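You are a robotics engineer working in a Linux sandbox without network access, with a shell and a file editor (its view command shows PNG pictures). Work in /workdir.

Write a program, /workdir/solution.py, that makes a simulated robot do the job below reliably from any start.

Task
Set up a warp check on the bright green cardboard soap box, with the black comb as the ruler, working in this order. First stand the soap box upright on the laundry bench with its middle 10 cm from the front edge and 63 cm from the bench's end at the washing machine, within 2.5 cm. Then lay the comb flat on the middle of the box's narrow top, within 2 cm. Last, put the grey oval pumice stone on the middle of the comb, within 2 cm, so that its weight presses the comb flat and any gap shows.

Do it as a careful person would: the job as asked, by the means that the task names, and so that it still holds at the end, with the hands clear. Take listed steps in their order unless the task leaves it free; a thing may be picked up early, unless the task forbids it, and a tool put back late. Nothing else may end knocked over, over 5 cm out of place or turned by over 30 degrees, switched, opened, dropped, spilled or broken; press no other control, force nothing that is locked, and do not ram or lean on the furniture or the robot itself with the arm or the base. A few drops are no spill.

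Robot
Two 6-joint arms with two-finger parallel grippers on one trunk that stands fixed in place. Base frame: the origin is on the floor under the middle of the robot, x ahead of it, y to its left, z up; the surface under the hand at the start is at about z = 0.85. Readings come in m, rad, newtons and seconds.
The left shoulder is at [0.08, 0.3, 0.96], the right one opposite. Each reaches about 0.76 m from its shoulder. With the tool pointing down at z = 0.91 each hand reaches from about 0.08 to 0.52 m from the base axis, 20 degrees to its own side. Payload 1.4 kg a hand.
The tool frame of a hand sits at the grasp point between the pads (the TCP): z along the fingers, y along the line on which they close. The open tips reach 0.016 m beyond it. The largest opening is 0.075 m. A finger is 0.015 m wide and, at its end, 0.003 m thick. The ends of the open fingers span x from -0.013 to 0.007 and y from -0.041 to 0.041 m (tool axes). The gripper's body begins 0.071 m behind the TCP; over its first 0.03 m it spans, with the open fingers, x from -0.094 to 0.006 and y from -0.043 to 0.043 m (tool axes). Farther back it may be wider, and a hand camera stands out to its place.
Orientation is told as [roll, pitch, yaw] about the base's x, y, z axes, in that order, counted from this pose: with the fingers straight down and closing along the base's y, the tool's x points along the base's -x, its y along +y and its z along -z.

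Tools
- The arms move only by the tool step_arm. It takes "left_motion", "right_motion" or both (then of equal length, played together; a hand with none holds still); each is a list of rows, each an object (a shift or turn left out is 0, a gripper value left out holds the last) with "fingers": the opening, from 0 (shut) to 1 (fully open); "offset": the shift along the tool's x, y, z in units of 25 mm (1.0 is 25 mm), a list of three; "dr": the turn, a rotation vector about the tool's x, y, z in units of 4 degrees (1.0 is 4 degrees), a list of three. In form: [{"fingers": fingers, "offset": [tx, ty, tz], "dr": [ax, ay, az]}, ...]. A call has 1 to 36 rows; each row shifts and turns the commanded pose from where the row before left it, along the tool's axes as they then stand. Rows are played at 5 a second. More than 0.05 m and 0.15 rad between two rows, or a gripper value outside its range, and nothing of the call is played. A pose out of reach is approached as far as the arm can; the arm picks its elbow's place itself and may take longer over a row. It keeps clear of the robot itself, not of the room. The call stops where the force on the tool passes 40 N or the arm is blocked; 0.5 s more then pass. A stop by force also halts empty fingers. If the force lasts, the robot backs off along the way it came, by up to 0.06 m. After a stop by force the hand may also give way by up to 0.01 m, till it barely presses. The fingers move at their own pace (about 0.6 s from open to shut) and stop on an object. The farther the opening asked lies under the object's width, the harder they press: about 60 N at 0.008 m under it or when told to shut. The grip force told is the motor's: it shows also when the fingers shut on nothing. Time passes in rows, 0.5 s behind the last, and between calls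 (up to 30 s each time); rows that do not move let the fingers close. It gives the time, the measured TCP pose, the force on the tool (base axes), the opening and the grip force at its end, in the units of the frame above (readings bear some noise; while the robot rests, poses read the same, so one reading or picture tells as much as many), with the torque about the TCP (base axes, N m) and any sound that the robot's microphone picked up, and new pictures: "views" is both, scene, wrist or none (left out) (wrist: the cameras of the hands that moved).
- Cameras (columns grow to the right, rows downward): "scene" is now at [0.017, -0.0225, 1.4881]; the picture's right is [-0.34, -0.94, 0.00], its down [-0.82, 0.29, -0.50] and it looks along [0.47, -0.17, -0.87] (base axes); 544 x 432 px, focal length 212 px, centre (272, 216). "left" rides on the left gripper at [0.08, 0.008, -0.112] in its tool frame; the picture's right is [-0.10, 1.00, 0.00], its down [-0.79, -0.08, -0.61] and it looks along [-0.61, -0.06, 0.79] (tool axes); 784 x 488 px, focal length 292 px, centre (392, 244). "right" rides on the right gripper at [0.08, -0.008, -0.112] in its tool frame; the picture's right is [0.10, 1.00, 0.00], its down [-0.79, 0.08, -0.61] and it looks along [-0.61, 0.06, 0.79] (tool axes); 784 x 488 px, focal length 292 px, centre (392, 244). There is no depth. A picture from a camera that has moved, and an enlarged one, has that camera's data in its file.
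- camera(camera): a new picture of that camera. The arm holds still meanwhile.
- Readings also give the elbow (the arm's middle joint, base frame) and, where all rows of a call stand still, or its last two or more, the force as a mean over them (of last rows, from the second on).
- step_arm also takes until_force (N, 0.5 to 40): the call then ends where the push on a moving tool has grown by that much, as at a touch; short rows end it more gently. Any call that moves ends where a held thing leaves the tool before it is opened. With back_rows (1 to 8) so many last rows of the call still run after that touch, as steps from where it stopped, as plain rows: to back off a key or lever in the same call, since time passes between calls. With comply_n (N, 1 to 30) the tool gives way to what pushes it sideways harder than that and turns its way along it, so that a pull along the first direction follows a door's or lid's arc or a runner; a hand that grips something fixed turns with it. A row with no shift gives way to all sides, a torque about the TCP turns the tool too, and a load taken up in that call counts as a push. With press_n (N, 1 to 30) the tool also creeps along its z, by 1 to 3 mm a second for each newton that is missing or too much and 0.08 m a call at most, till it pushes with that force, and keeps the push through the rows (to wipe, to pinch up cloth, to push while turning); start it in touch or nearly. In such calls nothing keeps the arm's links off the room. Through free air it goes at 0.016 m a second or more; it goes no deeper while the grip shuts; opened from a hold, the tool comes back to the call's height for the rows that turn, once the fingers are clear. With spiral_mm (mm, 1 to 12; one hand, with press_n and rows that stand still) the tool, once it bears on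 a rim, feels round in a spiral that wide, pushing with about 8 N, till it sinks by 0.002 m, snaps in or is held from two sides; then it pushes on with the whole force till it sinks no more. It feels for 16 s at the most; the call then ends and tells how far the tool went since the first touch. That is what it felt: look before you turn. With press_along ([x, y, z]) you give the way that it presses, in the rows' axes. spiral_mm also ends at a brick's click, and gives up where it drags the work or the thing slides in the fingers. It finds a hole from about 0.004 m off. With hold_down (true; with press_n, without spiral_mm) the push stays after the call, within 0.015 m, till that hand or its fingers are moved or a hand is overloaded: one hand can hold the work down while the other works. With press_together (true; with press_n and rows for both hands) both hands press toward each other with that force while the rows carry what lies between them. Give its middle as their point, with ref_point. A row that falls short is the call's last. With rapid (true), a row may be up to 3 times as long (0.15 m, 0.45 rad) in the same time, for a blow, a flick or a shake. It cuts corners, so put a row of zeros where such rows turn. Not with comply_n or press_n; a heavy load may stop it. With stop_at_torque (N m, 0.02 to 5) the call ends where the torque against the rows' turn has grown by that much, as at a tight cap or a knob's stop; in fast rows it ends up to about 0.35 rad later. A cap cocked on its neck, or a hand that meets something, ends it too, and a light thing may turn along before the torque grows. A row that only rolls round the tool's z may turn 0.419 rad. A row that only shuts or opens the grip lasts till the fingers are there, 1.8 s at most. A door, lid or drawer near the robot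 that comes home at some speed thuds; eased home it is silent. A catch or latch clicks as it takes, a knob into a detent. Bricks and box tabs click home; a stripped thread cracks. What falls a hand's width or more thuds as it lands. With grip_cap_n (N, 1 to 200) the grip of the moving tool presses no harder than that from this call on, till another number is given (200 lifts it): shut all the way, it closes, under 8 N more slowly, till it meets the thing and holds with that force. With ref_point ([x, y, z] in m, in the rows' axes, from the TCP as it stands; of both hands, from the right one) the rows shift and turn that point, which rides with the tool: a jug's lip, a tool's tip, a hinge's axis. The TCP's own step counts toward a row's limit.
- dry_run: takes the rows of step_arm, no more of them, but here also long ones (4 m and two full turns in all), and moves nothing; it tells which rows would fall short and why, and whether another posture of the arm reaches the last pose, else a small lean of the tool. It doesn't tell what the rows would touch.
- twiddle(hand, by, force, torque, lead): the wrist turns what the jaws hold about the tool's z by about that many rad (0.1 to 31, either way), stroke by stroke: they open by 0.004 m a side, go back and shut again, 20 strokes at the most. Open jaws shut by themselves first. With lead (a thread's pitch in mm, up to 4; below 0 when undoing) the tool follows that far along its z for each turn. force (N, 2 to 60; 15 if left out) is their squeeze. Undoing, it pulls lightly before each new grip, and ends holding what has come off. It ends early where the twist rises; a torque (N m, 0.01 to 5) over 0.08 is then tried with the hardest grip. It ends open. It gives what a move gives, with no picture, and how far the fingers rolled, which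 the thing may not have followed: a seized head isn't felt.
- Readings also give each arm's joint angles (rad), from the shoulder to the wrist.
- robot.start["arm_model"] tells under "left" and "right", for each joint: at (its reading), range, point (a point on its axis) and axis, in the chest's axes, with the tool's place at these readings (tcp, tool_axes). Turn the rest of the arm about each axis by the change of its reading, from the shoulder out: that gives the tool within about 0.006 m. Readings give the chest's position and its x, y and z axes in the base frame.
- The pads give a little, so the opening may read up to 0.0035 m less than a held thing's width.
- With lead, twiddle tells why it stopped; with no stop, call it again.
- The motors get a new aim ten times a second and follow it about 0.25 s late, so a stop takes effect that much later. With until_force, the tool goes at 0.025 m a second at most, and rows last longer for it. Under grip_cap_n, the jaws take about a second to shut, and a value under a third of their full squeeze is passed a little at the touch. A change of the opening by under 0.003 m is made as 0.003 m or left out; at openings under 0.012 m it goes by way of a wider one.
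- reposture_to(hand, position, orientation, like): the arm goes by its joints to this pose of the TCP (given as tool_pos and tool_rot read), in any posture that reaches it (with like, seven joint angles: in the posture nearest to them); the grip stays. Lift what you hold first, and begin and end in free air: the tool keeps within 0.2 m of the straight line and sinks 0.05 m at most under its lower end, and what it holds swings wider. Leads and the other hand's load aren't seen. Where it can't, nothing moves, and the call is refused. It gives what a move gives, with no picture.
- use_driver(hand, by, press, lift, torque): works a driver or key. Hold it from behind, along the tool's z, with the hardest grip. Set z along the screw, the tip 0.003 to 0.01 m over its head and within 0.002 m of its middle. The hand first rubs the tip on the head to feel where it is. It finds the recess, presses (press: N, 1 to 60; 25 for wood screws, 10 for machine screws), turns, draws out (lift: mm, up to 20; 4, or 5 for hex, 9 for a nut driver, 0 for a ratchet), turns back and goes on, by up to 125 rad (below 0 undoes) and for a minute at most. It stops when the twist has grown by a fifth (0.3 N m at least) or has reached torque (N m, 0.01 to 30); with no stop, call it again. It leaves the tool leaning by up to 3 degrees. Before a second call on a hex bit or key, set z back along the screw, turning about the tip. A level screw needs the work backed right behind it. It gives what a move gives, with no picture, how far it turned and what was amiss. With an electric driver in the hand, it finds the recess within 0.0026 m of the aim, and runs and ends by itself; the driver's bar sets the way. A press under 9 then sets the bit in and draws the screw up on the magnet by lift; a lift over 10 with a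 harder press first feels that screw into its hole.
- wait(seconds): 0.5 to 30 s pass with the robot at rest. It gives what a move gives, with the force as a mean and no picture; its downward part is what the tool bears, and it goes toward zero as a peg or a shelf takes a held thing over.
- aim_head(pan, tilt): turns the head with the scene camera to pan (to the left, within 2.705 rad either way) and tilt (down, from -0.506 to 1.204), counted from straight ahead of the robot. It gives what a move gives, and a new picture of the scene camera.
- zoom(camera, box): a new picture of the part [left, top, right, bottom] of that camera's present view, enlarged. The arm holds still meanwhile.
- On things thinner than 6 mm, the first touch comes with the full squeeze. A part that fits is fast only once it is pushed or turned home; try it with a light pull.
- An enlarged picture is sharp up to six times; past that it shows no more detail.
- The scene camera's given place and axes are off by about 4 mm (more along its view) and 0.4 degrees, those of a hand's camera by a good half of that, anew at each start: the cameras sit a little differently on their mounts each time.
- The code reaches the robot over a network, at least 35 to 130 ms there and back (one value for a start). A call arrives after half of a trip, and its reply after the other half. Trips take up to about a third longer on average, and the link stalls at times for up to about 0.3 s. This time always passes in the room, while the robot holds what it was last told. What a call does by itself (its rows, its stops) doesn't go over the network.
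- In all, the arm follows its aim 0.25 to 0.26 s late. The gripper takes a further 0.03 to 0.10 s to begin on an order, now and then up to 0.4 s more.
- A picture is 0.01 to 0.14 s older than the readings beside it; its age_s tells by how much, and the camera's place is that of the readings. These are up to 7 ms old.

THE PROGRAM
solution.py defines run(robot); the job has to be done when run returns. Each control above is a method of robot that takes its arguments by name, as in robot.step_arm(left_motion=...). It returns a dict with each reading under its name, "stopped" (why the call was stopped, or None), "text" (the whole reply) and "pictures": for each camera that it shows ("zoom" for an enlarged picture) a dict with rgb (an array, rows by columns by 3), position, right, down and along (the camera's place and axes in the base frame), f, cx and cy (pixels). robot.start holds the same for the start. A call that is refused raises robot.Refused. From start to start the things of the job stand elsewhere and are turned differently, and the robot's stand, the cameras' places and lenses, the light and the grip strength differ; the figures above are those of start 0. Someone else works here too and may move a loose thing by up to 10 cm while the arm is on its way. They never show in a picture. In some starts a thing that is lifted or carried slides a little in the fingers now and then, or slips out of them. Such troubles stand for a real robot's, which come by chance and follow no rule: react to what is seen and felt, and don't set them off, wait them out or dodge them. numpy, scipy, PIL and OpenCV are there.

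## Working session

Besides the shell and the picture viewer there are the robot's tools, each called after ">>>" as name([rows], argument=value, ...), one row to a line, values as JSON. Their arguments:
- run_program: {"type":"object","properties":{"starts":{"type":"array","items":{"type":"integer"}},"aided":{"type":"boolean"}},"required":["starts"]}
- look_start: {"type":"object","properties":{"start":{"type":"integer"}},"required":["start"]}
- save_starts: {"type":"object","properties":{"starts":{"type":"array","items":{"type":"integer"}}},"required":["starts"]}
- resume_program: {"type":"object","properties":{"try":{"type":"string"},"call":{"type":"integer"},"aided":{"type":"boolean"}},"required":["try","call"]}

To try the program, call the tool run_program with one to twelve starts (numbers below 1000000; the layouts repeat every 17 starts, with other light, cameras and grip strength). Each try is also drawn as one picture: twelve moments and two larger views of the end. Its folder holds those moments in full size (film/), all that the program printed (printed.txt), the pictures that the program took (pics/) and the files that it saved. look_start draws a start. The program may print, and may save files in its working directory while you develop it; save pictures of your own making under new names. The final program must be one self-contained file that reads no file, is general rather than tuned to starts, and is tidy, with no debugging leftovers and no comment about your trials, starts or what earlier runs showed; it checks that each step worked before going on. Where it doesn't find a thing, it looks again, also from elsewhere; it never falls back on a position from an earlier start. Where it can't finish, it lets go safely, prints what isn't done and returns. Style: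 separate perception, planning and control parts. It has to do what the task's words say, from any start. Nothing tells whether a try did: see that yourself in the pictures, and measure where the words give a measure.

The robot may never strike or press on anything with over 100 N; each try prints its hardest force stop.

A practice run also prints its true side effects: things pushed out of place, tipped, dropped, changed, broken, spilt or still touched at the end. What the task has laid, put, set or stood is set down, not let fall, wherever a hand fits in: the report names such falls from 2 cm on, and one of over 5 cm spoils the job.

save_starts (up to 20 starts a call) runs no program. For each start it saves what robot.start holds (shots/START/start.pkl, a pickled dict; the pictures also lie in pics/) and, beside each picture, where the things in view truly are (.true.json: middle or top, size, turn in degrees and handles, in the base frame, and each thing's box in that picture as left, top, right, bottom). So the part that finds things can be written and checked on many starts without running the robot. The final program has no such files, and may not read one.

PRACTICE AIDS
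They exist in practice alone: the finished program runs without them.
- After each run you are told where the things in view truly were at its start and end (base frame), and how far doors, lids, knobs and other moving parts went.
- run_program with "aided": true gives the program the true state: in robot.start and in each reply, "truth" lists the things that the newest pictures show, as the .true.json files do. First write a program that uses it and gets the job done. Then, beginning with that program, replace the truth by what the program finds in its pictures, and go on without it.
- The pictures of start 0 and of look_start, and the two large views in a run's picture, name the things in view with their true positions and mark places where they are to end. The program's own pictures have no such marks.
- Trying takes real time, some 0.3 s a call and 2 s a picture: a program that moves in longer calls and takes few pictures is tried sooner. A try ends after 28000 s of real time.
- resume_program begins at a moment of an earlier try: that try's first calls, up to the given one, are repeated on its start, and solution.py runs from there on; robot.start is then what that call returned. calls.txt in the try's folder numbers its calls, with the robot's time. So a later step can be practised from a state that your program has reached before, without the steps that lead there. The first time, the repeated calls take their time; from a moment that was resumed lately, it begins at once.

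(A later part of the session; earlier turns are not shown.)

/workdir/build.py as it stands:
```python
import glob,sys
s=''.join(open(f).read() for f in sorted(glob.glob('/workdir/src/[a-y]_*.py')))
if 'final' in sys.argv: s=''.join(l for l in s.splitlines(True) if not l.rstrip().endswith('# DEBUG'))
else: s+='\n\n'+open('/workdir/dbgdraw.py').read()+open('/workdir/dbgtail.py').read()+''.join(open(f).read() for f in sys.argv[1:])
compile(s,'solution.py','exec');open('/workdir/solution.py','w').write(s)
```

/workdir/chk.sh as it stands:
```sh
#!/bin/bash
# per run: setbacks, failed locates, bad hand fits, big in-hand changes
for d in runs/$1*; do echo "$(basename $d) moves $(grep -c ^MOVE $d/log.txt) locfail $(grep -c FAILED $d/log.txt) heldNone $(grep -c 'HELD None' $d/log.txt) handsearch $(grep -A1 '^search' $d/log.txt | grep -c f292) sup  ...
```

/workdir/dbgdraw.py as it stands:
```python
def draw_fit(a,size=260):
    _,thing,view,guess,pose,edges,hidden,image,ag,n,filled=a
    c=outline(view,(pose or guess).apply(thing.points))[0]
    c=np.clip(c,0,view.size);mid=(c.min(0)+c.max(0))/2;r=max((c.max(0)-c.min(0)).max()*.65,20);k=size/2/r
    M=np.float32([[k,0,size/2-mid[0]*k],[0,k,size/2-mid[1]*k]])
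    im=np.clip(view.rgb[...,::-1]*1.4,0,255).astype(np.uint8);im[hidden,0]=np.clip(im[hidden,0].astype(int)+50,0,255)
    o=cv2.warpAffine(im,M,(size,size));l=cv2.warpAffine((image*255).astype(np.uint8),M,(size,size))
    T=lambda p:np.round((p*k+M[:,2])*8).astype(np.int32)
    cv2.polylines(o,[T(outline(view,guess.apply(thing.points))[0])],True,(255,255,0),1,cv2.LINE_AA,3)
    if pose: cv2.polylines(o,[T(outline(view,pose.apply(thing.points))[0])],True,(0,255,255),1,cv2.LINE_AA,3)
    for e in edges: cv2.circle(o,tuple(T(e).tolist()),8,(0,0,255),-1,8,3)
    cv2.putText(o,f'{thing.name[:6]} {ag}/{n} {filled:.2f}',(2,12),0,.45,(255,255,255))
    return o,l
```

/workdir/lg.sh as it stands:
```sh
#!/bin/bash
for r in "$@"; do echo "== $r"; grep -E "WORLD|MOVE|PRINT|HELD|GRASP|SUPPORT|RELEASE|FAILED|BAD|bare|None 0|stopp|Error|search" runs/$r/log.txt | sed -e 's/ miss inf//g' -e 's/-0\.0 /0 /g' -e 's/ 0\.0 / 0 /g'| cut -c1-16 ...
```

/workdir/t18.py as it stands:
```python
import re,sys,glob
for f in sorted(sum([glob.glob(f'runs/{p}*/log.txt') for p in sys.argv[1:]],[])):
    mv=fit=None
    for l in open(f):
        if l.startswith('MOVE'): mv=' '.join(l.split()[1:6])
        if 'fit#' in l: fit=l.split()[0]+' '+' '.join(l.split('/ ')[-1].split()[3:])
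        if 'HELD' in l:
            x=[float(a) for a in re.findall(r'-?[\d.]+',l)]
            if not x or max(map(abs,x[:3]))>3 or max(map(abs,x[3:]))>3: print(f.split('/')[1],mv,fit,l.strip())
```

```bash
cd /workdir && bash chk.sh 019 && for r in 019_start15 019_start0 019_start9; do echo == $r; grep -E "WORLD|MOVE|PRINT|search" runs/$r/log.txt | sed -e 's/ miss inf//g' | cut -c1-150; done
```

```text
019_start0 moves 8 locfail 0 heldNone 0 handsearch 1 sup 0.97 1.0  rel -0.1 0.0 1.3 
019_start12 moves 6 locfail 0 heldNone 0 handsearch 1 sup 0.93 1.0  rel -0.1 1.3 0.0 3.0 
019_start15 moves 7 locfail 0 heldNone 0 handsearch 0 sup 0.97 1.0  rel -0.0 0.1 0.5 1.2 
019_start3 moves 6 locfail 0 heldNone 0 handsearch 1 sup 0.95 1.0  rel -0.1 -0.1 0.9 1.9 
019_start5 moves 5 locfail 0 heldNone 0 handsearch 0 sup 0.94 1.0  rel 0.2 -0.1 3.5 2.4 
019_start9 moves 6 locfail 1 heldNone 0 handsearch 1 sup 0.96 1.0  rel -0.2 2.2 -0.3 0.6 
019_start0 right comb tilt 36 to fit#44 81/82 0.91 L0.97 HELD 3.3 -0.0 6.9 / -0.0 4.7 0.0
019_start3 right soap box tilt 29 fit#14 87/89 0.98 L0.94 HELD 9.1 -0.1 18.8 / 0.0 -0.1 -0.0
== 019_start15
search pumice stone [0.92]
search comb [0.82, 0.69]
search soap box [0.88]
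WORLD pumi [0.4385, 0.3786, 0.864] y0.1; comb [0.5022, -0.1793, 0.852] y-0.0; soap [0.491, 0.0565, 0.879] y-0.0 miss 160.1; 8
MOVE right soap box tilt 36 to [0.449, -0.098, 0.879] y-0.0 merit -0.7
WORLD pumi [0.4384, 0.3788, 0.864] y0.1; comb [0.5022, -0.1793, 0.852] y-0.0; soap [0.4474, -0.099, 0.879] y0.4 miss 1.9; 8
MOVE right comb tilt 15 to [0.4474, -0.099, 0.91] y0.4 merit -0.2
PRINT Looking again: TEST DROP ('comb', 0.04).
search comb [0.78, 0.64]
WORLD pumi [0.4384, 0.3788, 0.864] y0.4; comb [0.4499, -0.1415, 0.852] y0.5; soap [0.4475, -0.0994, 0.879] y0.5 miss 2.1; 8
MOVE right comb tilt 36 to [0.4475, -0.0994, 0.91] y0.5 merit -3.5
WORLD pumi [0.4384, 0.3788, 0.864] y0.1; comb [0.4455, -0.0983, 0.91] y0.9 miss 2.0; soap [0.4475, -0.0981, 0.879] y-0.2 miss 1.5; 8
MOVE left pumice stone tilt 22 to [0.422, 0.042, 0.864] y-0.0 merit 0.0
PRINT Looking again: the left arm stopped: stopped in row 14 (left hand): the held thing left the tool; the commanded pose is now the measured one.
search pumice stone [0.92]
WORLD pumi [0.4418, 0.1667, 0.864] y13.8; comb [0.4456, -0.0983, 0.91] y0.9 miss 1.6; soap [0.4472, -0.0979, 0.879] y-0.3 miss 1.8; 8
MOVE left pumice stone tilt 22 to [0.422, 0.042, 0.864] y-0.0 merit -0.2
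WORLD pumi [0.4213, 0.0411, 0.864] y0.3; comb [0.4456, -0.0983, 0.91] y0.9 miss 1.8; soap [0.4473, -0.098, 0.879] y-0.4 miss 1.7; 8
MOVE right pumice stone tilt 22 to [0.4456, -0.0982, 0.926] y0.9 merit 0.0
PRINT Looking again: the right arm stopped: stopped in row 7 (right hand): the held thing left the tool; the commanded pose is now the measured one.
search pumice stone [0.91, 0.9]
WORLD pumi [0.4239, 0.0172, 0.864] y3.0; comb [0.4456, -0.0983, 0.91] y0.9 miss 1.6; soap [0.4472, -0.0979, 0.879] y-0.3 miss 1.8; 9
MOVE right pumice stone tilt 22 to [0.4456, -0.0981, 0.926] y0.9 merit -0.2
WORLD pumi [0.4476, -0.0989, 0.926] y2.3 miss 2.2; comb [0.4455, -0.0984, 0.91] y0.9 miss 6.6; soap [0.4515, -0.1012, 0.879] y-3.4 miss 4.0; 8
PRINT The warp check is set up.
== 019_start0
search pumice stone [0.92]
search comb [0.81, 0.68]
search soap box [0.88]
WORLD pumi [0.4291, 0.1209, 0.864] y-0.2; comb [0.543, -0.2223, 0.852] y-0.0; soap [0.5445, 0.018, 0.879] y-0.2 miss 188.8; 9
MOVE right soap box tilt 36 to [0.45, -0.1454, 0.879] y0.2 merit -1.1
search soap box [0.45]
PRINT Looking again: the soap box is no longer where it was.
search soap box [0.88]
WORLD pumi [0.4291, 0.1208, 0.864] y-0.1; comb [0.543, -0.2223, 0.852] y-0.0; soap [0.5093, -0.0449, 0.879] y4.1 miss 116.7; 10
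MOVE right soap box tilt 22 to [0.45, -0.1454, 0.879] y0.2 merit 0.0
WORLD pumi [0.4291, 0.1208, 0.864] y-0.0; comb [0.5431, -0.2223, 0.852] y-0.1; soap [0.4477, -0.1459, 0.879] y0.2 miss 2.4; 10
MOVE right comb tilt 22 to [0.4477, -0.1459, 0.91] y0.2 merit 0.0
PRINT Looking again: TEST DROP ('comb', 0.046).
search comb [0.79, 0.65]
WORLD pumi [0.4291, 0.1208, 0.864] y-0.1; comb [0.4446, -0.194, 0.852] y0.3; soap [0.4478, -0.1463, 0.879] y0.4 miss 2.3; 10
MOVE right comb tilt 36 to [0.4478, -0.1463, 0.91] y0.4 merit -3.0
WORLD pumi [0.4291, 0.1208, 0.864] y-0.1; comb [0.4457, -0.1454, 0.91] y0.5 miss 2.3; soap [0.448, -0.1452, 0.879] y-0.5 miss 2.0; 9
MOVE left pumice stone tilt 22 to [0.4225, -0.0055, 0.864] y0.2 merit 0.0
PRINT Looking again: the left arm stopped: stopped in row 7 (left hand): the held thing left the tool; the commanded pose is now the measured one.
search pumice stone [0.91, 0.91, 0.9]
WORLD pumi [0.424, -0.0048, 0.864] y-1.7; comb [0.4458, -0.1454, 0.91] y0.5 miss 2.2; soap [0.4479, -0.1452, 0.879] y-0.5 miss 2.1; 10
MOVE right pumice stone tilt 22 to [0.4458, -0.1453, 0.926] y0.5 merit 0.0
PRINT Looking again: the right arm stopped: stopped in row 8 (right hand): the held thing left the tool; the commanded pose is now the measured one.
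search pumice stone [0.89, 0.93]
WORLD pumi [0.4277, -0.0471, 0.864] y0.6; comb [0.4458, -0.1454, 0.91] y0.5 miss 2.1; soap [0.4479, -0.1452, 0.879] y-0.5 miss 2.1; 9
MOVE right pumice stone tilt 22 to [0.4458, -0.1453, 0.926] y0.5 merit -0.2
PRINT Looking again: the right arm stopped: stopped in row 7 (right hand): the held thing left the tool; the commanded pose is now the measured one.
search pumice stone [0.89, 0.57, 0.92]
WORLD pumi [0.4189, -0.0239, 0.864] y19.5; comb [0.4458, -0.1454, 0.91] y0.5 miss 2.2; soap [0.448, -0.1453, 0.879] y-0.5 miss 2.0; 9
MOVE right pumice stone tilt 15 to [0.4458, -0.1454, 0.926] y0.5 merit -0.2
WORLD pumi [0.4475, -0.145, 0.926] y0.3 miss 1.8; comb [0.4457, -0.1454, 0.91] y0.4 miss 6.9; soap [0.4518, -0.1488, 0.879] y-3.9 miss 3.8; 9
PRINT The warp check is set up.
== 019_start9
search pumice stone [0.95]
search comb [0.73, 0.6]
search soap box [0.91]
WORLD pumi [0.568, 0.175, 0.864] y-0.1; comb [0.4337, -0.2191, 0.852] y-0.1; soap [0.4658, 0.0171, 0.879] y-0.1 miss 162.1; 10
MOVE right soap box tilt 29 to [0.448, -0.144, 0.879] y-0.0 merit -0.2
search soap box [0.74]
PRINT Looking again: the soap box is no longer where it was.
WORLD pumi [0.568, 0.1749, 0.864] y0.0; comb [0.4336, -0.2192, 0.852] y-0.0; soap [0.4314, -0.0499, 0.879] y4.1 miss 95.5; 10
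MOVE right soap box tilt 22 to [0.448, -0.144, 0.879] y-0.0 merit 0.0
WORLD pumi [0.5679, 0.1749, 0.864] y-0.1; comb [0.4336, -0.2191, 0.852] y-0.0; soap [0.4462, -0.1443, 0.879] y-0.0 miss 1.9; 10
MOVE right comb tilt 22 to [0.4462, -0.1443, 0.91] y-0.0 merit -1.0
PRINT Looking again: TEST DROP ('comb', -0.042).
search comb [0.83, 0.74]
WORLD pumi [0.568, 0.175, 0.864] y-0.3; comb [0.4427, -0.1051, 0.852] y-1.4; soap [0.4461, -0.1443, 0.879] y0.0 miss 2.0; 9
MOVE right comb tilt 36 to [0.4461, -0.1443, 0.91] y0.0 merit -3.0
WORLD pumi [0.568, 0.175, 0.864] y-0.4; comb [0.4451, -0.1443, 0.91] y0.2 miss 1.1; soap [0.446, -0.1437, 0.879] y-0.8 miss 2.0; 10
MOVE left pumice stone tilt 29 to [0.421, -0.004, 0.864] y-0.0 merit -0.2
WORLD pumi [0.4199, -0.0043, 0.864] y-0.0; comb [0.4449, -0.1443, 0.91] y0.1 miss 1.3; soap [0.446, -0.1437, 0.879] y-0.8 miss 2.0; 10
MOVE right pumice stone tilt 22 to [0.4449, -0.144, 0.926] y0.1 merit 0.0
WORLD pumi [0.4444, -0.1446, 0.926] y-0.1 miss 0.5; comb [0.4449, -0.1445, 0.91] y0.2 miss 6.8; soap [0.4511, -0.1474, 0.879] y-3.7 miss 4.6; 10
PRINT The warp check is set up.
```

```bash
cd /workdir && cp -r src src_v6 && python3 build.py && grep -c _PLAN solution.py
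```

```text
0
```

>>> run_program(starts=[76,77,78,79,80,81,82,83,84,85,86,87])

```text
start 76: the program ran to its end; ended at 202 s after 102 calls; force stops 0; side effects: none; picture: runs/020_start76/film.png
truly, at the start (base frame, m): soap box middle [0.523, 0.015, 0.879], turned 0.0 degrees; laundry bench top [0.77, -0.005, 0.85], turned -90.0 degrees; comb middle [0.546, -0.374, 0.852], turned 0.0 degrees; pumice stone middle [0.503, 0.215, 0.864], turned 0.0 degrees; cleaning cloth middle [0.537, -0.592, 0.851], its own corners [[0.421, -0.483, 0.851], [0.427, -0.701, 0.851], [0.647, -0.696, 0.851], [0.641, -0.478, 0.851]], 100% lying open; olive soap bar middle [0.72, -0.24, 0.865], turned -96.0 degrees; reading glasses middle [0.725, 0.37, 0.858], turned -86.0 degrees; bangle middle [0.73, 0.22, 0.854], turned -90.0 degrees; finger ring middle [0.7, 0.14, 0.854], turned -90.0 degrees; dosing cup middle [0.74, -0.36, 0.899], turned -90.0 degrees; stain brush middle [0.715, -0.13, 0.867], turned -82.0 degrees; top peg drawer middle [0.621, 0.52, 0.656], slid to 0.0 (shut 0.0, open 0.43); top mending drawer middle [0.621, 0.04, 0.656], slid to 0.0 (shut 0.0, open 0.43); rechargeable battery middle [0.71, -0.036, 0.857], turned -90.0 degrees; rechargeable battery middle [0.725, 0.044, 0.857], turned -90.0 degrees; capsule bowl middle [0.76, -0.52, 0.876], turned -90.0 degrees
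truly, at the end (base frame, m): soap box middle [0.498, -0.147, 0.879], turned 0.0 degrees; laundry bench top [0.77, -0.005, 0.85], turned -90.0 degrees; comb middle [0.495, -0.147, 0.91], turned 0.0 degrees; pumice stone middle [0.498, -0.148, 0.926], turned 0.0 degrees
truly, parts that move: top peg drawer slides from 0 (shut) to 430 (open) mm: 0 at the start, 0 to 0 on the way, 0 at the end; top mending drawer slides from 0 (shut) to 430 (open) mm: 0 at the start, 0 to 0 on the way, 0 at the end; right arm of the reading glasses turns from 0 (shut) to 92 (open) degrees: -0 at the start, -0 to -0 on the way, -0 at the end; left arm of the reading glasses turns from 0 (shut) to 92 (open) degrees: -0 at the start, -0 to -0 on the way, -0 at the end; ultrasonic start button slides from 0 (shut) to 3 (open) mm: -0 at the start, -0 to -0 on the way, -0 at the end; right charger spring contact slides from 0 (shut) to 4 (open) mm: -0 at the start, -0 to -0 on the way, -0 at the end; left detergent cupboard door turns from 0 (shut) to 105 (open) degrees: 0 at the start, 0 to 0 on the way, 0 at the end
The warp check is set up.

start 77: the program ran to its end; ended at 215 s after 111 calls; force stops 0; side effects: none; picture: runs/020_start77/film.png
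truly, at the start (base frame, m): soap box middle [0.467, 0.015, 0.879], turned 0.0 degrees; laundry bench top [0.72, -0.005, 0.85], turned -90.0 degrees; comb middle [0.433, -0.222, 0.852], turned 0.0 degrees; pumice stone middle [0.569, 0.173, 0.864], turned 0.0 degrees; olive soap bar middle [0.67, -0.24, 0.865], turned -96.0 degrees; reading glasses middle [0.675, 0.37, 0.858], turned -86.0 degrees; left arm of the reading glasses middle [0.681, 0.37, 0.859], turned to -0.0 degrees (shut 0.0, open 92.0); bangle middle [0.68, 0.22, 0.854], turned -90.0 degrees; finger ring middle [0.65, 0.14, 0.854], turned -90.0 degrees; dosing cup middle [0.69, -0.36, 0.899], turned -90.0 degrees; cleaning cloth middle [0.487, -0.592, 0.851], its own corners [[0.371, -0.483, 0.851], [0.377, -0.701, 0.851], [0.597, -0.696, 0.851], [0.591, -0.478, 0.851]], 100% lying open; stain brush middle [0.665, -0.13, 0.867], turned -82.0 degrees; top peg drawer middle [0.571, 0.52, 0.656], slid to 0.0 (shut 0.0, open 0.43); rechargeable battery middle [0.675, 0.044, 0.857], turned -90.0 degrees; rechargeable battery middle [0.66, -0.036, 0.857], turned -90.0 degrees; capsule bowl middle [0.71, -0.52, 0.876], turned -90.0 degrees
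truly, at the end (base frame, m): soap box middle [0.448, -0.146, 0.879], turned 1.0 degrees; laundry bench top [0.72, -0.005, 0.85], turned -90.0 degrees; comb middle [0.446, -0.145, 0.91], turned 0.0 degrees; pumice stone middle [0.448, -0.146, 0.926], turned 0.0 degrees; cleaning cloth middle [0.487, -0.592, 0.851], its own corners [[0.371, -0.483, 0.851], [0.377, -0.701, 0.851], [0.597, -0.696, 0.851], [0.591, -0.478, 0.851]], 100% lying open
truly, parts that move: left arm of the reading glasses turns from 0 (shut) to 92 (open) degrees: -0 at the start, -0 to -0 on the way, -0 at the end; top peg drawer slides from 0 (shut) to 430 (open) mm: 0 at the start, 0 to 0 on the way, 0 at the end; right arm of the reading glasses turns from 0 (shut) to 92 (open) degrees: -0 at the start, -0 to -0 on the way, -0 at the end; top mending drawer slides from 0 (shut) to 430 (open) mm: 0 at the start, 0 to 0 on the way, 0 at the end; ultrasonic start button slides from 0 (shut) to 3 (open) mm: -0 at the start, -0 to -0 on the way, -0 at the end; hand washer crank turns from 0 (shut) to 360 (open) degrees: 0 at the start, 0 to 0 on the way, 0 at the end; dosing scale tare button slides from 0 (shut) to 2 (open) mm: -0 at the start, -0 to -0 on the way, -0 at the end; left detergent cupboard door turns from 0 (shut) to 105 (open) degrees: 0 at the start, 0 to 0 on the way, 0 at the end
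Looking again: the soap box is no longer where it was.
The warp check is set up.

start 78: the program ran to its end; ended at 160 s after 84 calls; force stops 0; side effects: none; picture: runs/020_start78/film.png
truly, at the start (base frame, m): soap box middle [0.456, 0.04, 0.879], turned 0.0 degrees; laundry bench top [0.67, 0.045, 0.85], turned -90.0 degrees; comb middle [0.391, -0.288, 0.852], turned 0.0 degrees; pumice stone middle [0.38, 0.131, 0.864], turned 0.0 degrees; finger ring middle [0.6, 0.19, 0.854], turned -90.0 degrees; bangle middle [0.63, 0.27, 0.854], turned -90.0 degrees; dosing cup middle [0.64, -0.31, 0.899], turned -90.0 degrees; cleaning cloth middle [0.437, -0.542, 0.851], its own corners [[0.321, -0.433, 0.851], [0.327, -0.651, 0.851], [0.547, -0.646, 0.851], [0.541, -0.428, 0.851]], 100% lying open; olive soap bar middle [0.62, -0.19, 0.865], turned -96.0 degrees; reading glasses middle [0.625, 0.42, 0.858], turned -86.0 degrees; rechargeable battery middle [0.625, 0.094, 0.857], turned -90.0 degrees; stain brush middle [0.615, -0.08, 0.867], turned -82.0 degrees; capsule bowl middle [0.66, -0.47, 0.876], turned -90.0 degrees; detergent capsule middle [0.686, -0.455, 0.864], turned -50.0 degrees; detergent capsule middle [0.66, -0.5, 0.864], turned -90.0 degrees; top mending drawer middle [0.521, 0.09, 0.656], slid to 0.0 (shut 0.0, open 0.43)
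truly, at the end (base frame, m): soap box middle [0.398, -0.096, 0.879], turned 1.0 degrees; laundry bench top [0.67, 0.045, 0.85], turned -90.0 degrees; comb middle [0.396, -0.095, 0.91], turned 1.0 degrees; pumice stone middle [0.396, -0.096, 0.926], turned 3.0 degrees; cleaning cloth middle [0.437, -0.542, 0.851], its own corners [[0.321, -0.433, 0.851], [0.327, -0.651, 0.851], [0.547, -0.646, 0.851], [0.541, -0.428, 0.851]], 100% lying open
truly, parts that move: top mending drawer slides from 0 (shut) to 430 (open) mm: 0 at the start, 0 to 0 on the way, 0 at the end; top peg drawer slides from 0 (shut) to 430 (open) mm: 0 at the start, 0 to 0 on the way, 0 at the end; left arm of the reading glasses turns from 0 (shut) to 92 (open) degrees: -0 at the start, -0 to -0 on the way, -0 at the end; ultrasonic bath lid turns from 0 (shut) to 105 (open) degrees: -0 at the start, -0 to -0 on the way, -0 at the end; hand washer crank turns from 0 (shut) to 360 (open) degrees: 0 at the start, 0 to 0 on the way, 0 at the end; right arm of the reading glasses turns from 0 (shut) to 92 (open) degrees: -0 at the start, -0 to -0 on the way, -0 at the end; dosing scale tare button slides from 0 (shut) to 2 (open) mm: -0 at the start, -0 to -0 on the way, -0 at the end; left detergent cupboard door turns from 0 (shut) to 105 (open) degrees: 0 at the start, 0 to 0 on the way, 0 at the end
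The warp check is set up.

start 79: the program ran to its end; ended at 200 s after 101 calls; force stops 0; side effects: none; picture: runs/020_start79/film.png
truly, at the start (base frame, m): soap box middle [0.544, -0.039, 0.879], turned 0.0 degrees; laundry bench top [0.72, -0.005, 0.85], turned -90.0 degrees; comb middle [0.452, -0.35, 0.852], turned 0.0 degrees; pumice stone middle [0.585, 0.287, 0.864], turned 0.0 degrees; olive soap bar middle [0.67, -0.24, 0.865], turned -96.0 degrees; reading glasses middle [0.675, 0.37, 0.858], turned -86.0 degrees; bangle middle [0.68, 0.22, 0.854], turned -90.0 degrees; dosing cup middle [0.69, -0.36, 0.899], turned -90.0 degrees; finger ring middle [0.65, 0.14, 0.854], turned -90.0 degrees; cleaning cloth middle [0.487, -0.592, 0.851], its own corners [[0.371, -0.483, 0.851], [0.377, -0.701, 0.851], [0.597, -0.696, 0.851], [0.591, -0.478, 0.851]], 100% lying open; stain brush middle [0.665, -0.13, 0.867], turned -82.0 degrees; top peg drawer middle [0.571, 0.52, 0.656], slid to 0.0 (shut 0.0, open 0.43); rechargeable battery middle [0.66, -0.036, 0.857], turned -90.0 degrees; rechargeable battery middle [0.675, 0.044, 0.857], turned -90.0 degrees; capsule bowl middle [0.71, -0.52, 0.876], turned -90.0 degrees; top mending drawer middle [0.571, 0.04, 0.656], slid to 0.0 (shut 0.0, open 0.43)
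truly, at the end (base frame, m): soap box middle [0.447, -0.147, 0.879], turned 1.0 degrees; laundry bench top [0.72, -0.005, 0.85], turned -90.0 degrees; comb middle [0.445, -0.146, 0.91], turned 0.0 degrees; pumice stone middle [0.447, -0.146, 0.926], turned 0.0 degrees; cleaning cloth middle [0.487, -0.592, 0.851], its own corners [[0.371, -0.483, 0.851], [0.377, -0.701, 0.851], [0.597, -0.696, 0.851], [0.591, -0.478, 0.851]], 100% lying open
truly, parts that move: top peg drawer slides from 0 (shut) to 430 (open) mm: 0 at the start, 0 to 0 on the way, 0 at the end; top mending drawer slides from 0 (shut) to 430 (open) mm: 0 at the start, 0 to 0 on the way, 0 at the end; right arm of the reading glasses turns from 0 (shut) to 92 (open) degrees: -0 at the start, -0 to -0 on the way, -0 at the end; left arm of the reading glasses turns from 0 (shut) to 92 (open) degrees: -0 at the start, -0 to -0 on the way, -0 at the end; ultrasonic start button slides from 0 (shut) to 3 (open) mm: -0 at the start, -0 to -0 on the way, -0 at the end; hand washer crank turns from 0 (shut) to 360 (open) degrees: 0 at the start, 0 to 0 on the way, 0 at the end; right charger spring contact slides from 0 (shut) to 4 (open) mm: -0 at the start, -0 to -0 on the way, -0 at the end; left charger spring contact slides from 0 (shut) to 4 (open) mm: -0 at the start, -0 to -0 on the way, -0 at the end
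The warp check is set up.

start 80: the program ran to its end; ended at 210 s after 109 calls; force stops 0; side effects: none; picture: runs/020_start80/film.png
truly, at the start (base frame, m): soap box middle [0.583, -0.04, 0.879], turned 0.0 degrees; laundry bench top [0.77, -0.055, 0.85], turned -90.0 degrees; comb middle [0.527, -0.342, 0.852], turned 0.0 degrees; pumice stone middle [0.444, 0.142, 0.864], turned 0.0 degrees; olive soap bar middle [0.72, -0.29, 0.865], turned -96.0 degrees; reading glasses middle [0.725, 0.32, 0.858], turned -86.0 degrees; right arm of the reading glasses middle [0.731, 0.321, 0.865], turned to -0.0 degrees (shut 0.0, open 92.0); left arm of the reading glasses middle [0.731, 0.32, 0.859], turned to -0.0 degrees (shut 0.0, open 92.0); stain brush middle [0.715, -0.18, 0.867], turned -82.0 degrees; bangle middle [0.73, 0.17, 0.854], turned -90.0 degrees; dosing cup middle [0.74, -0.41, 0.899], turned -90.0 degrees; top peg drawer middle [0.621, 0.47, 0.656], slid to 0.0 (shut 0.0, open 0.43); cleaning cloth middle [0.537, -0.642, 0.851], its own corners [[0.421, -0.533, 0.851], [0.427, -0.751, 0.851], [0.647, -0.746, 0.851], [0.641, -0.528, 0.851]], 100% lying open; finger ring middle [0.7, 0.09, 0.854], turned -90.0 degrees; rechargeable battery middle [0.71, -0.086, 0.857], turned -90.0 degrees; hand washer crank middle [0.735, 0.55, 0.967], turned to 0.0 degrees (shut 0.0, open 360.0)
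truly, at the end (base frame, m): soap box middle [0.498, -0.198, 0.879], turned 0.0 degrees; laundry bench top [0.77, -0.055, 0.85], turned -90.0 degrees; comb middle [0.493, -0.197, 0.91], turned 0.0 degrees; pumice stone middle [0.497, -0.198, 0.926], turned -1.0 degrees
truly, parts that move: right arm of the reading glasses turns from 0 (shut) to 92 (open) degrees: -0 at the start, -0 to -0 on the way, -0 at the end; left arm of the reading glasses turns from 0 (shut) to 92 (open) degrees: -0 at the start, -0 to -0 on the way, -0 at the end; top peg drawer slides from 0 (shut) to 430 (open) mm: 0 at the start, 0 to 0 on the way, 0 at the end; hand washer crank turns from 0 (shut) to 360 (open) degrees: 0 at the start, 0 to 0 on the way, 0 at the end; ultrasonic start button slides from 0 (shut) to 3 (open) mm: -0 at the start, -0 to -0 on the way, -0 at the end; top mending drawer slides from 0 (shut) to 430 (open) mm: 0 at the start, 0 to 0 on the way, 0 at the end; left charger spring contact slides from 0 (shut) to 4 (open) mm: -0 at the start, -0 to -0 on the way, -0 at the end; dosing scale tare button slides from 0 (shut) to 2 (open) mm: -0 at the start, -0 to -0 on the way, -0 at the end
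Looking again: the soap box is no longer where it was.
The warp check is set up.

start 81: the program ran to its end; ended at 295 s after 147 calls; force stops 0; side effects: none; picture: runs/020_start81/film.png
truly, at the start (base frame, m): soap box middle [0.564, -0.007, 0.879], turned 0.0 degrees; laundry bench top [0.77, -0.005, 0.85], turned -90.0 degrees; comb middle [0.58, -0.353, 0.852], turned 0.0 degrees; pumice stone middle [0.569, 0.281, 0.864], turned 0.0 degrees; cleaning cloth middle [0.537, -0.592, 0.851], its own corners [[0.421, -0.483, 0.851], [0.427, -0.701, 0.851], [0.647, -0.696, 0.851], [0.641, -0.478, 0.851]], 100% lying open; olive soap bar middle [0.72, -0.24, 0.865], turned -96.0 degrees; reading glasses middle [0.725, 0.37, 0.858], turned -86.0 degrees; bangle middle [0.73, 0.22, 0.854], turned -90.0 degrees; dosing cup middle [0.74, -0.36, 0.899], turned -90.0 degrees; stain brush middle [0.715, -0.13, 0.867], turned -82.0 degrees; top peg drawer middle [0.621, 0.52, 0.656], slid to 0.0 (shut 0.0, open 0.43); top mending drawer middle [0.621, 0.04, 0.656], slid to 0.0 (shut 0.0, open 0.43); rechargeable battery middle [0.71, -0.036, 0.857], turned -90.0 degrees; rechargeable battery middle [0.725, 0.044, 0.857], turned -90.0 degrees; capsule bowl middle [0.76, -0.52, 0.876], turned -90.0 degrees; left detergent cupboard door middle [0.44, -0.343, 0.456], turned to 0.0 degrees (shut 0.0, open 105.0)
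truly, at the end (base frame, m): soap box middle [0.498, -0.146, 0.879], turned 0.0 degrees; laundry bench top [0.77, -0.005, 0.85], turned -90.0 degrees; comb middle [0.496, -0.145, 0.91], turned 0.0 degrees; pumice stone middle [0.499, -0.144, 0.926], turned 0.0 degrees
truly, parts that move: top peg drawer slides from 0 (shut) to 430 (open) mm: 0 at the start, 0 to 0 on the way, 0 at the end; top mending drawer slides from 0 (shut) to 430 (open) mm: 0 at the start, 0 to 0 on the way, 0 at the end; left detergent cupboard door turns from 0 (shut) to 105 (open) degrees: 0 at the start, 0 to 0 on the way, 0 at the end; right arm of the reading glasses turns from 0 (shut) to 92 (open) degrees: -0 at the start, -0 to -0 on the way, -0 at the end; left arm of the reading glasses turns from 0 (shut) to 92 (open) degrees: -0 at the start, -0 to -0 on the way, -0 at the end; ultrasonic start button slides from 0 (shut) to 3 (open) mm: -0 at the start, -0 to -0 on the way, -0 at the end; right charger spring contact slides from 0 (shut) to 4 (open) mm: -0 at the start, -0 to -0 on the way, -0 at the end; ultrasonic bath lid turns from 0 (shut) to 105 (open) degrees: -0 at the start, -0 to -0 on the way, -0 at the end
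Looking again: the soap box is no longer where it was.
Looking again: the left arm stopped: stopped in row 15 (left hand): the held thing left the tool; the commanded pose is now the measured one.
The warp check is set up.

start 82: the program ran to its end; ended at 194 s after 103 calls; force stops 0; side effects: none; picture: runs/020_start82/film.png
truly, at the start (base frame, m): soap box middle [0.493, -0.076, 0.879], turned 0.0 degrees; laundry bench top [0.72, -0.055, 0.85], turned -90.0 degrees; comb middle [0.502, -0.423, 0.852], turned 0.0 degrees; pumice stone middle [0.446, 0.304, 0.864], turned 0.0 degrees; olive soap bar middle [0.67, -0.29, 0.865], turned -96.0 degrees; reading glasses middle [0.675, 0.32, 0.858], turned -86.0 degrees; right arm of the reading glasses middle [0.681, 0.321, 0.865], turned to -0.0 degrees (shut 0.0, open 92.0); left arm of the reading glasses middle [0.681, 0.32, 0.859], turned to -0.0 degrees (shut 0.0, open 92.0); stain brush middle [0.665, -0.18, 0.867], turned -82.0 degrees; bangle middle [0.68, 0.17, 0.854], turned -90.0 degrees; dosing cup middle [0.69, -0.41, 0.899], turned -90.0 degrees; finger ring middle [0.65, 0.09, 0.854], turned -90.0 degrees; top peg drawer middle [0.571, 0.47, 0.656], slid to 0.0 (shut 0.0, open 0.43); rechargeable battery middle [0.66, -0.086, 0.857], turned -90.0 degrees; cleaning cloth middle [0.487, -0.642, 0.851], its own corners [[0.371, -0.533, 0.851], [0.377, -0.751, 0.851], [0.597, -0.746, 0.851], [0.591, -0.528, 0.851]], 100% lying open; ultrasonic start button middle [0.786, 0.286, 0.883], slid to -0.0 (shut 0.0, open 0.003)
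truly, at the end (base frame, m): soap box middle [0.448, -0.197, 0.879], turned 0.0 degrees; laundry bench top [0.72, -0.055, 0.85], turned -90.0 degrees; comb middle [0.445, -0.197, 0.91], turned 0.0 degrees; pumice stone middle [0.449, -0.197, 0.926], turned 0.0 degrees
truly, parts that move: right arm of the reading glasses turns from 0 (shut) to 92 (open) degrees: -0 at the start, -0 to -0 on the way, -0 at the end; left arm of the reading glasses turns from 0 (shut) to 92 (open) degrees: -0 at the start, -0 to -0 on the way, -0 at the end; top peg drawer slides from 0 (shut) to 430 (open) mm: 0 at the start, 0 to 0 on the way, 0 at the end; ultrasonic start button slides from 0 (shut) to 3 (open) mm: -0 at the start, -0 to -0 on the way, -0 at the end; hand washer crank turns from 0 (shut) to 360 (open) degrees: 0 at the start, 0 to 0 on the way, 0 at the end; top mending drawer slides from 0 (shut) to 430 (open) mm: 0 at the start, 0 to 0 on the way, 0 at the end; left charger spring contact slides from 0 (shut) to 4 (open) mm: -0 at the start, -0 to -0 on the way, -0 at the end; right charger spring contact slides from 0 (shut) to 4 (open) mm: -0 at the start, -0 to -0 on the way, -0 at the end
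The warp check is set up.

start 83: the program ran to its end; ended at 200 s after 104 calls; force stops 0; side effects: none; picture: runs/020_start83/film.png
truly, at the start (base frame, m): soap box middle [0.491, 0.058, 0.879], turned 0.0 degrees; laundry bench top [0.72, 0.045, 0.85], turned -90.0 degrees; comb middle [0.501, -0.178, 0.852], turned 0.0 degrees; pumice stone middle [0.438, 0.38, 0.864], turned 0.0 degrees; cleaning cloth middle [0.487, -0.542, 0.851], its own corners [[0.371, -0.433, 0.851], [0.377, -0.651, 0.851], [0.597, -0.646, 0.851], [0.591, -0.428, 0.851]], 100% lying open; finger ring middle [0.65, 0.19, 0.854], turned -90.0 degrees; bangle middle [0.68, 0.27, 0.854], turned -90.0 degrees; dosing cup middle [0.69, -0.31, 0.899], turned -90.0 degrees; olive soap bar middle [0.67, -0.19, 0.865], turned -96.0 degrees; stain brush middle [0.665, -0.08, 0.867], turned -82.0 degrees; rechargeable battery middle [0.675, 0.094, 0.857], turned -90.0 degrees; capsule bowl middle [0.71, -0.47, 0.876], turned -90.0 degrees; top mending drawer middle [0.571, 0.09, 0.656], slid to 0.0 (shut 0.0, open 0.43); rechargeable battery middle [0.66, 0.014, 0.857], turned -90.0 degrees; top peg drawer middle [0.571, 0.57, 0.656], slid to 0.0 (shut 0.0, open 0.43); left detergent cupboard door middle [0.39, -0.293, 0.456], turned to 0.0 degrees (shut 0.0, open 105.0)
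truly, at the end (base frame, m): soap box middle [0.447, -0.097, 0.879], turned 1.0 degrees; laundry bench top [0.72, 0.045, 0.85], turned -90.0 degrees; comb middle [0.445, -0.097, 0.91], turned 1.0 degrees; pumice stone middle [0.449, -0.098, 0.926], turned 1.0 degrees; cleaning cloth middle [0.487, -0.542, 0.851], its own corners [[0.371, -0.433, 0.851], [0.377, -0.651, 0.851], [0.597, -0.646, 0.851], [0.591, -0.428, 0.851]], 100% lying open
truly, parts that move: top mending drawer slides from 0 (shut) to 430 (open) mm: 0 at the start, 0 to 0 on the way, 0 at the end; top peg drawer slides from 0 (shut) to 430 (open) mm: 0 at the start, 0 to 0 on the way, 0 at the end; left detergent cupboard door turns from 0 (shut) to 105 (open) degrees: 0 at the start, 0 to 0 on the way, 0 at the end; right charger spring contact slides from 0 (shut) to 4 (open) mm: -0 at the start, -0 to -0 on the way, -0 at the end; right arm of the reading glasses turns from 0 (shut) to 92 (open) degrees: -0 at the start, -0 to -0 on the way, -0 at the end; left arm of the reading glasses turns from 0 (shut) to 92 (open) degrees: -0 at the start, -0 to -0 on the way, -0 at the end; dosing scale tare button slides from 0 (shut) to 2 (open) mm: -0 at the start, -0 to -0 on the way, -0 at the end; hand washer crank turns from 0 (shut) to 360 (open) degrees: 0 at the start, 0 to 0 on the way, 0 at the end
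The warp check is set up.

start 84: the program ran to its end; ended at 213 s after 108 calls; force stops 0; side effects: none; picture: runs/020_start84/film.png
truly, at the start (base frame, m): soap box middle [0.479, -0.036, 0.879], turned 0.0 degrees; laundry bench top [0.72, -0.005, 0.85], turned -90.0 degrees; comb middle [0.448, -0.34, 0.852], turned 0.0 degrees; pumice stone middle [0.577, 0.22, 0.864], turned 0.0 degrees; olive soap bar middle [0.67, -0.24, 0.865], turned -96.0 degrees; reading glasses middle [0.675, 0.37, 0.858], turned -86.0 degrees; bangle middle [0.68, 0.22, 0.854], turned -90.0 degrees; dosing cup middle [0.69, -0.36, 0.899], turned -90.0 degrees; finger ring middle [0.65, 0.14, 0.854], turned -90.0 degrees; cleaning cloth middle [0.487, -0.592, 0.851], its own corners [[0.371, -0.483, 0.851], [0.377, -0.701, 0.851], [0.597, -0.696, 0.851], [0.591, -0.478, 0.851]], 100% lying open; stain brush middle [0.665, -0.13, 0.867], turned -82.0 degrees; top peg drawer middle [0.571, 0.52, 0.656], slid to 0.0 (shut 0.0, open 0.43); rechargeable battery middle [0.66, -0.036, 0.857], turned -90.0 degrees; rechargeable battery middle [0.675, 0.044, 0.857], turned -90.0 degrees; capsule bowl middle [0.71, -0.52, 0.876], turned -90.0 degrees; top mending drawer middle [0.571, 0.04, 0.656], slid to 0.0 (shut 0.0, open 0.43)
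truly, at the end (base frame, m): soap box middle [0.448, -0.147, 0.879], turned 1.0 degrees; laundry bench top [0.72, -0.005, 0.85], turned -90.0 degrees; comb middle [0.447, -0.146, 0.91], turned 1.0 degrees; pumice stone middle [0.45, -0.147, 0.926], turned 1.0 degrees; cleaning cloth middle [0.487, -0.592, 0.851], its own corners [[0.371, -0.483, 0.851], [0.377, -0.701, 0.851], [0.597, -0.696, 0.851], [0.591, -0.478, 0.851]], 100% lying open
truly, parts that move: top peg drawer slides from 0 (shut) to 430 (open) mm: 0 at the start, 0 to 0 on the way, 0 at the end; top mending drawer slides from 0 (shut) to 430 (open) mm: 0 at the start, 0 to 0 on the way, 0 at the end; ultrasonic start button slides from 0 (shut) to 3 (open) mm: -0 at the start, -0 to -0 on the way, -0 at the end; hand washer crank turns from 0 (shut) to 360 (open) degrees: 0 at the start, 0 to 0 on the way, 0 at the end; right charger spring contact slides from 0 (shut) to 4 (open) mm: -0 at the start, -0 to -0 on the way, -0 at the end; left charger spring contact slides from 0 (shut) to 4 (open) mm: -0 at the start, -0 to -0 on the way, -0 at the end; right arm of the reading glasses turns from 0 (shut) to 92 (open) degrees: -0 at the start, -0 to -0 on the way, -0 at the end; dosing scale tare button slides from 0 (shut) to 2 (open) mm: -0 at the start, -0 to -0 on the way, -0 at the end
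Looking again: the soap box is no longer where it was.
The warp check is set up.

start 85: the program ran to its end; ended at 229 s after 116 calls; force stops 0; side effects: none; picture: runs/020_start85/film.png
truly, at the start (base frame, m): soap box middle [0.544, 0.018, 0.879], turned 0.0 degrees; laundry bench top [0.72, -0.005, 0.85], turned -90.0 degrees; comb middle [0.541, -0.223, 0.852], turned 0.0 degrees; pumice stone middle [0.428, 0.121, 0.864], turned 0.0 degrees; olive soap bar middle [0.67, -0.24, 0.865], turned -96.0 degrees; reading glasses middle [0.675, 0.37, 0.858], turned -86.0 degrees; bangle middle [0.68, 0.22, 0.854], turned -90.0 degrees; dosing cup middle [0.69, -0.36, 0.899], turned -90.0 degrees; cleaning cloth middle [0.487, -0.592, 0.851], its own corners [[0.371, -0.483, 0.851], [0.377, -0.701, 0.851], [0.597, -0.696, 0.851], [0.591, -0.478, 0.851]], 100% lying open; stain brush middle [0.665, -0.13, 0.867], turned -82.0 degrees; top peg drawer middle [0.571, 0.52, 0.656], slid to 0.0 (shut 0.0, open 0.43); rechargeable battery middle [0.66, -0.036, 0.857], turned -90.0 degrees; rechargeable battery middle [0.675, 0.044, 0.857], turned -90.0 degrees; capsule bowl middle [0.71, -0.52, 0.876], turned -90.0 degrees; top mending drawer middle [0.571, 0.04, 0.656], slid to 0.0 (shut 0.0, open 0.43); hand washer crank middle [0.685, 0.6, 0.967], turned to 0.0 degrees (shut 0.0, open 360.0)
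truly, at the end (base frame, m): soap box middle [0.447, -0.147, 0.879], turned 0.0 degrees; laundry bench top [0.72, -0.005, 0.85], turned -90.0 degrees; comb middle [0.444, -0.147, 0.91], turned 0.0 degrees; pumice stone middle [0.448, -0.147, 0.926], turned 3.0 degrees; cleaning cloth middle [0.487, -0.592, 0.851], its own corners [[0.371, -0.483, 0.851], [0.377, -0.701, 0.851], [0.597, -0.696, 0.851], [0.591, -0.478, 0.851]], 100% lying open
truly, parts that move: top peg drawer slides from 0 (shut) to 430 (open) mm: 0 at the start, 0 to 0 on the way, 0 at the end; top mending drawer slides from 0 (shut) to 430 (open) mm: 0 at the start, 0 to 0 on the way, 0 at the end; hand washer crank turns from 0 (shut) to 360 (open) degrees: 0 at the start, 0 to 0 on the way, 0 at the end; right arm of the reading glasses turns from 0 (shut) to 92 (open) degrees: -0 at the start, -0 to -0 on the way, -0 at the end; left arm of the reading glasses turns from 0 (shut) to 92 (open) degrees: -0 at the start, -0 to -0 on the way, -0 at the end; ultrasonic start button slides from 0 (shut) to 3 (open) mm: -0 at the start, -0 to -0 on the way, -0 at the end; dosing scale tare button slides from 0 (shut) to 2 (open) mm: -0 at the start, -0 to -0 on the way, -0 at the end; left charger spring contact slides from 0 (shut) to 4 (open) mm: -0 at the start, -0 to -0 on the way, -0 at the end
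Looking again: the right arm stopped: stopped in row 7 (right hand): the held thing left the tool; the commanded pose is now the measured one.
The warp check is set up.

start 86: the program ran to its end; ended at 193 s after 103 calls; force stops 0; side effects: none; picture: runs/020_start86/film.png
truly, at the start (base frame, m): soap box middle [0.487, -0.072, 0.879], turned 0.0 degrees; laundry bench top [0.72, -0.055, 0.85], turned -90.0 degrees; comb middle [0.443, -0.388, 0.852], turned 0.0 degrees; pumice stone middle [0.542, 0.054, 0.864], turned 0.0 degrees; olive soap bar middle [0.67, -0.29, 0.865], turned -96.0 degrees; reading glasses middle [0.675, 0.32, 0.858], turned -86.0 degrees; right arm of the reading glasses middle [0.681, 0.321, 0.865], turned to -0.0 degrees (shut 0.0, open 92.0); left arm of the reading glasses middle [0.681, 0.32, 0.859], turned to -0.0 degrees (shut 0.0, open 92.0); stain brush middle [0.665, -0.18, 0.867], turned -82.0 degrees; bangle middle [0.68, 0.17, 0.854], turned -90.0 degrees; dosing cup middle [0.69, -0.41, 0.899], turned -90.0 degrees; finger ring middle [0.65, 0.09, 0.854], turned -90.0 degrees; top peg drawer middle [0.571, 0.47, 0.656], slid to 0.0 (shut 0.0, open 0.43); rechargeable battery middle [0.66, -0.086, 0.857], turned -90.0 degrees; cleaning cloth middle [0.487, -0.642, 0.851], its own corners [[0.371, -0.533, 0.851], [0.377, -0.751, 0.851], [0.597, -0.746, 0.851], [0.591, -0.528, 0.851]], 100% lying open; hand washer crank middle [0.685, 0.55, 0.967], turned to 0.0 degrees (shut 0.0, open 360.0)
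truly, at the end (base frame, m): soap box middle [0.449, -0.196, 0.879], turned 0.0 degrees; laundry bench top [0.72, -0.055, 0.85], turned -90.0 degrees; comb middle [0.447, -0.194, 0.91], turned 0.0 degrees; pumice stone middle [0.45, -0.195, 0.926], turned 0.0 degrees; cleaning cloth middle [0.487, -0.642, 0.851], its own corners [[0.371, -0.533, 0.851], [0.377, -0.751, 0.851], [0.597, -0.746, 0.851], [0.591, -0.528, 0.851]], 100% lying open
truly, parts that move: right arm of the reading glasses turns from 0 (shut) to 92 (open) degrees: -0 at the start, -0 to -0 on the way, -0 at the end; left arm of the reading glasses turns from 0 (shut) to 92 (open) degrees: -0 at the start, -0 to -0 on the way, -0 at the end; top peg drawer slides from 0 (shut) to 430 (open) mm: 0 at the start, 0 to 0 on the way, 0 at the end; hand washer crank turns from 0 (shut) to 360 (open) degrees: 0 at the start, 0 to 0 on the way, 0 at the end; ultrasonic start button slides from 0 (shut) to 3 (open) mm: -0 at the start, -0 to -0 on the way, -0 at the end; top mending drawer slides from 0 (shut) to 430 (open) mm: 0 at the start, 0 to 0 on the way, 0 at the end; left charger spring contact slides from 0 (shut) to 4 (open) mm: -0 at the start, -0 to -0 on the way, -0 at the end; dosing scale tare button slides from 0 (shut) to 2 (open) mm: -0 at the start, -0 to -0 on the way, -0 at the end
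The warp check is set up.

start 87: the program ran to its end; ended at 190 s after 99 calls; force stops 0; side effects: none; picture: runs/020_start87/film.png
truly, at the start (base frame, m): soap box middle [0.489, -0.04, 0.879], turned 0.0 degrees; laundry bench top [0.67, -0.005, 0.85], turned -90.0 degrees; comb middle [0.457, -0.327, 0.852], turned 0.0 degrees; pumice stone middle [0.409, 0.253, 0.864], turned 0.0 degrees; olive soap bar middle [0.62, -0.24, 0.865], turned -96.0 degrees; dosing cup middle [0.64, -0.36, 0.899], turned -90.0 degrees; stain brush middle [0.615, -0.13, 0.867], turned -82.0 degrees; cleaning cloth middle [0.437, -0.592, 0.851], its own corners [[0.321, -0.483, 0.851], [0.327, -0.701, 0.851], [0.547, -0.696, 0.851], [0.541, -0.478, 0.851]], 100% lying open; reading glasses middle [0.625, 0.37, 0.858], turned -86.0 degrees; right arm of the reading glasses middle [0.631, 0.371, 0.865], turned to -0.0 degrees (shut 0.0, open 92.0); left arm of the reading glasses middle [0.631, 0.37, 0.859], turned to -0.0 degrees (shut 0.0, open 92.0); bangle middle [0.63, 0.22, 0.854], turned -90.0 degrees; finger ring middle [0.6, 0.14, 0.854], turned -90.0 degrees; rechargeable battery middle [0.61, -0.036, 0.857], turned -90.0 degrees; capsule bowl middle [0.66, -0.52, 0.876], turned -90.0 degrees; top peg drawer middle [0.521, 0.52, 0.656], slid to 0.0 (shut 0.0, open 0.43)
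truly, at the end (base frame, m): soap box middle [0.399, -0.146, 0.879], turned 0.0 degrees; laundry bench top [0.67, -0.005, 0.85], turned -90.0 degrees; comb middle [0.397, -0.146, 0.91], turned -1.0 degrees; pumice stone middle [0.4, -0.147, 0.926], turned -1.0 degrees; cleaning cloth middle [0.437, -0.592, 0.851], its own corners [[0.321, -0.483, 0.851], [0.327, -0.701, 0.851], [0.547, -0.696, 0.851], [0.541, -0.478, 0.851]], 100% lying open
truly, parts that move: right arm of the reading glasses turns from 0 (shut) to 92 (open) degrees: -0 at the start, -0 to -0 on the way, -0 at the end; left arm of the reading glasses turns from 0 (shut) to 92 (open) degrees: -0 at the start, -0 to -0 on the way, -0 at the end; top peg drawer slides from 0 (shut) to 430 (open) mm: 0 at the start, 0 to 0 on the way, 0 at the end; ultrasonic start button slides from 0 (shut) to 3 (open) mm: -0 at the start, -0 to -0 on the way, -0 at the end; hand washer crank turns from 0 (shut) to 360 (open) degrees: 0 at the start, 0 to 0 on the way, 0 at the end; top mending drawer slides from 0 (shut) to 430 (open) mm: 0 at the start, 0 to 0 on the way, 0 at the end; right charger spring contact slides from 0 (shut) to 4 (open) mm: -0 at the start, -0 to -0 on the way, -0 at the end; left charger spring contact slides from 0 (shut) to 4 (open) mm: -0 at the start, -0 to -0 on the way, -0 at the end
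The warp check is set up.
```

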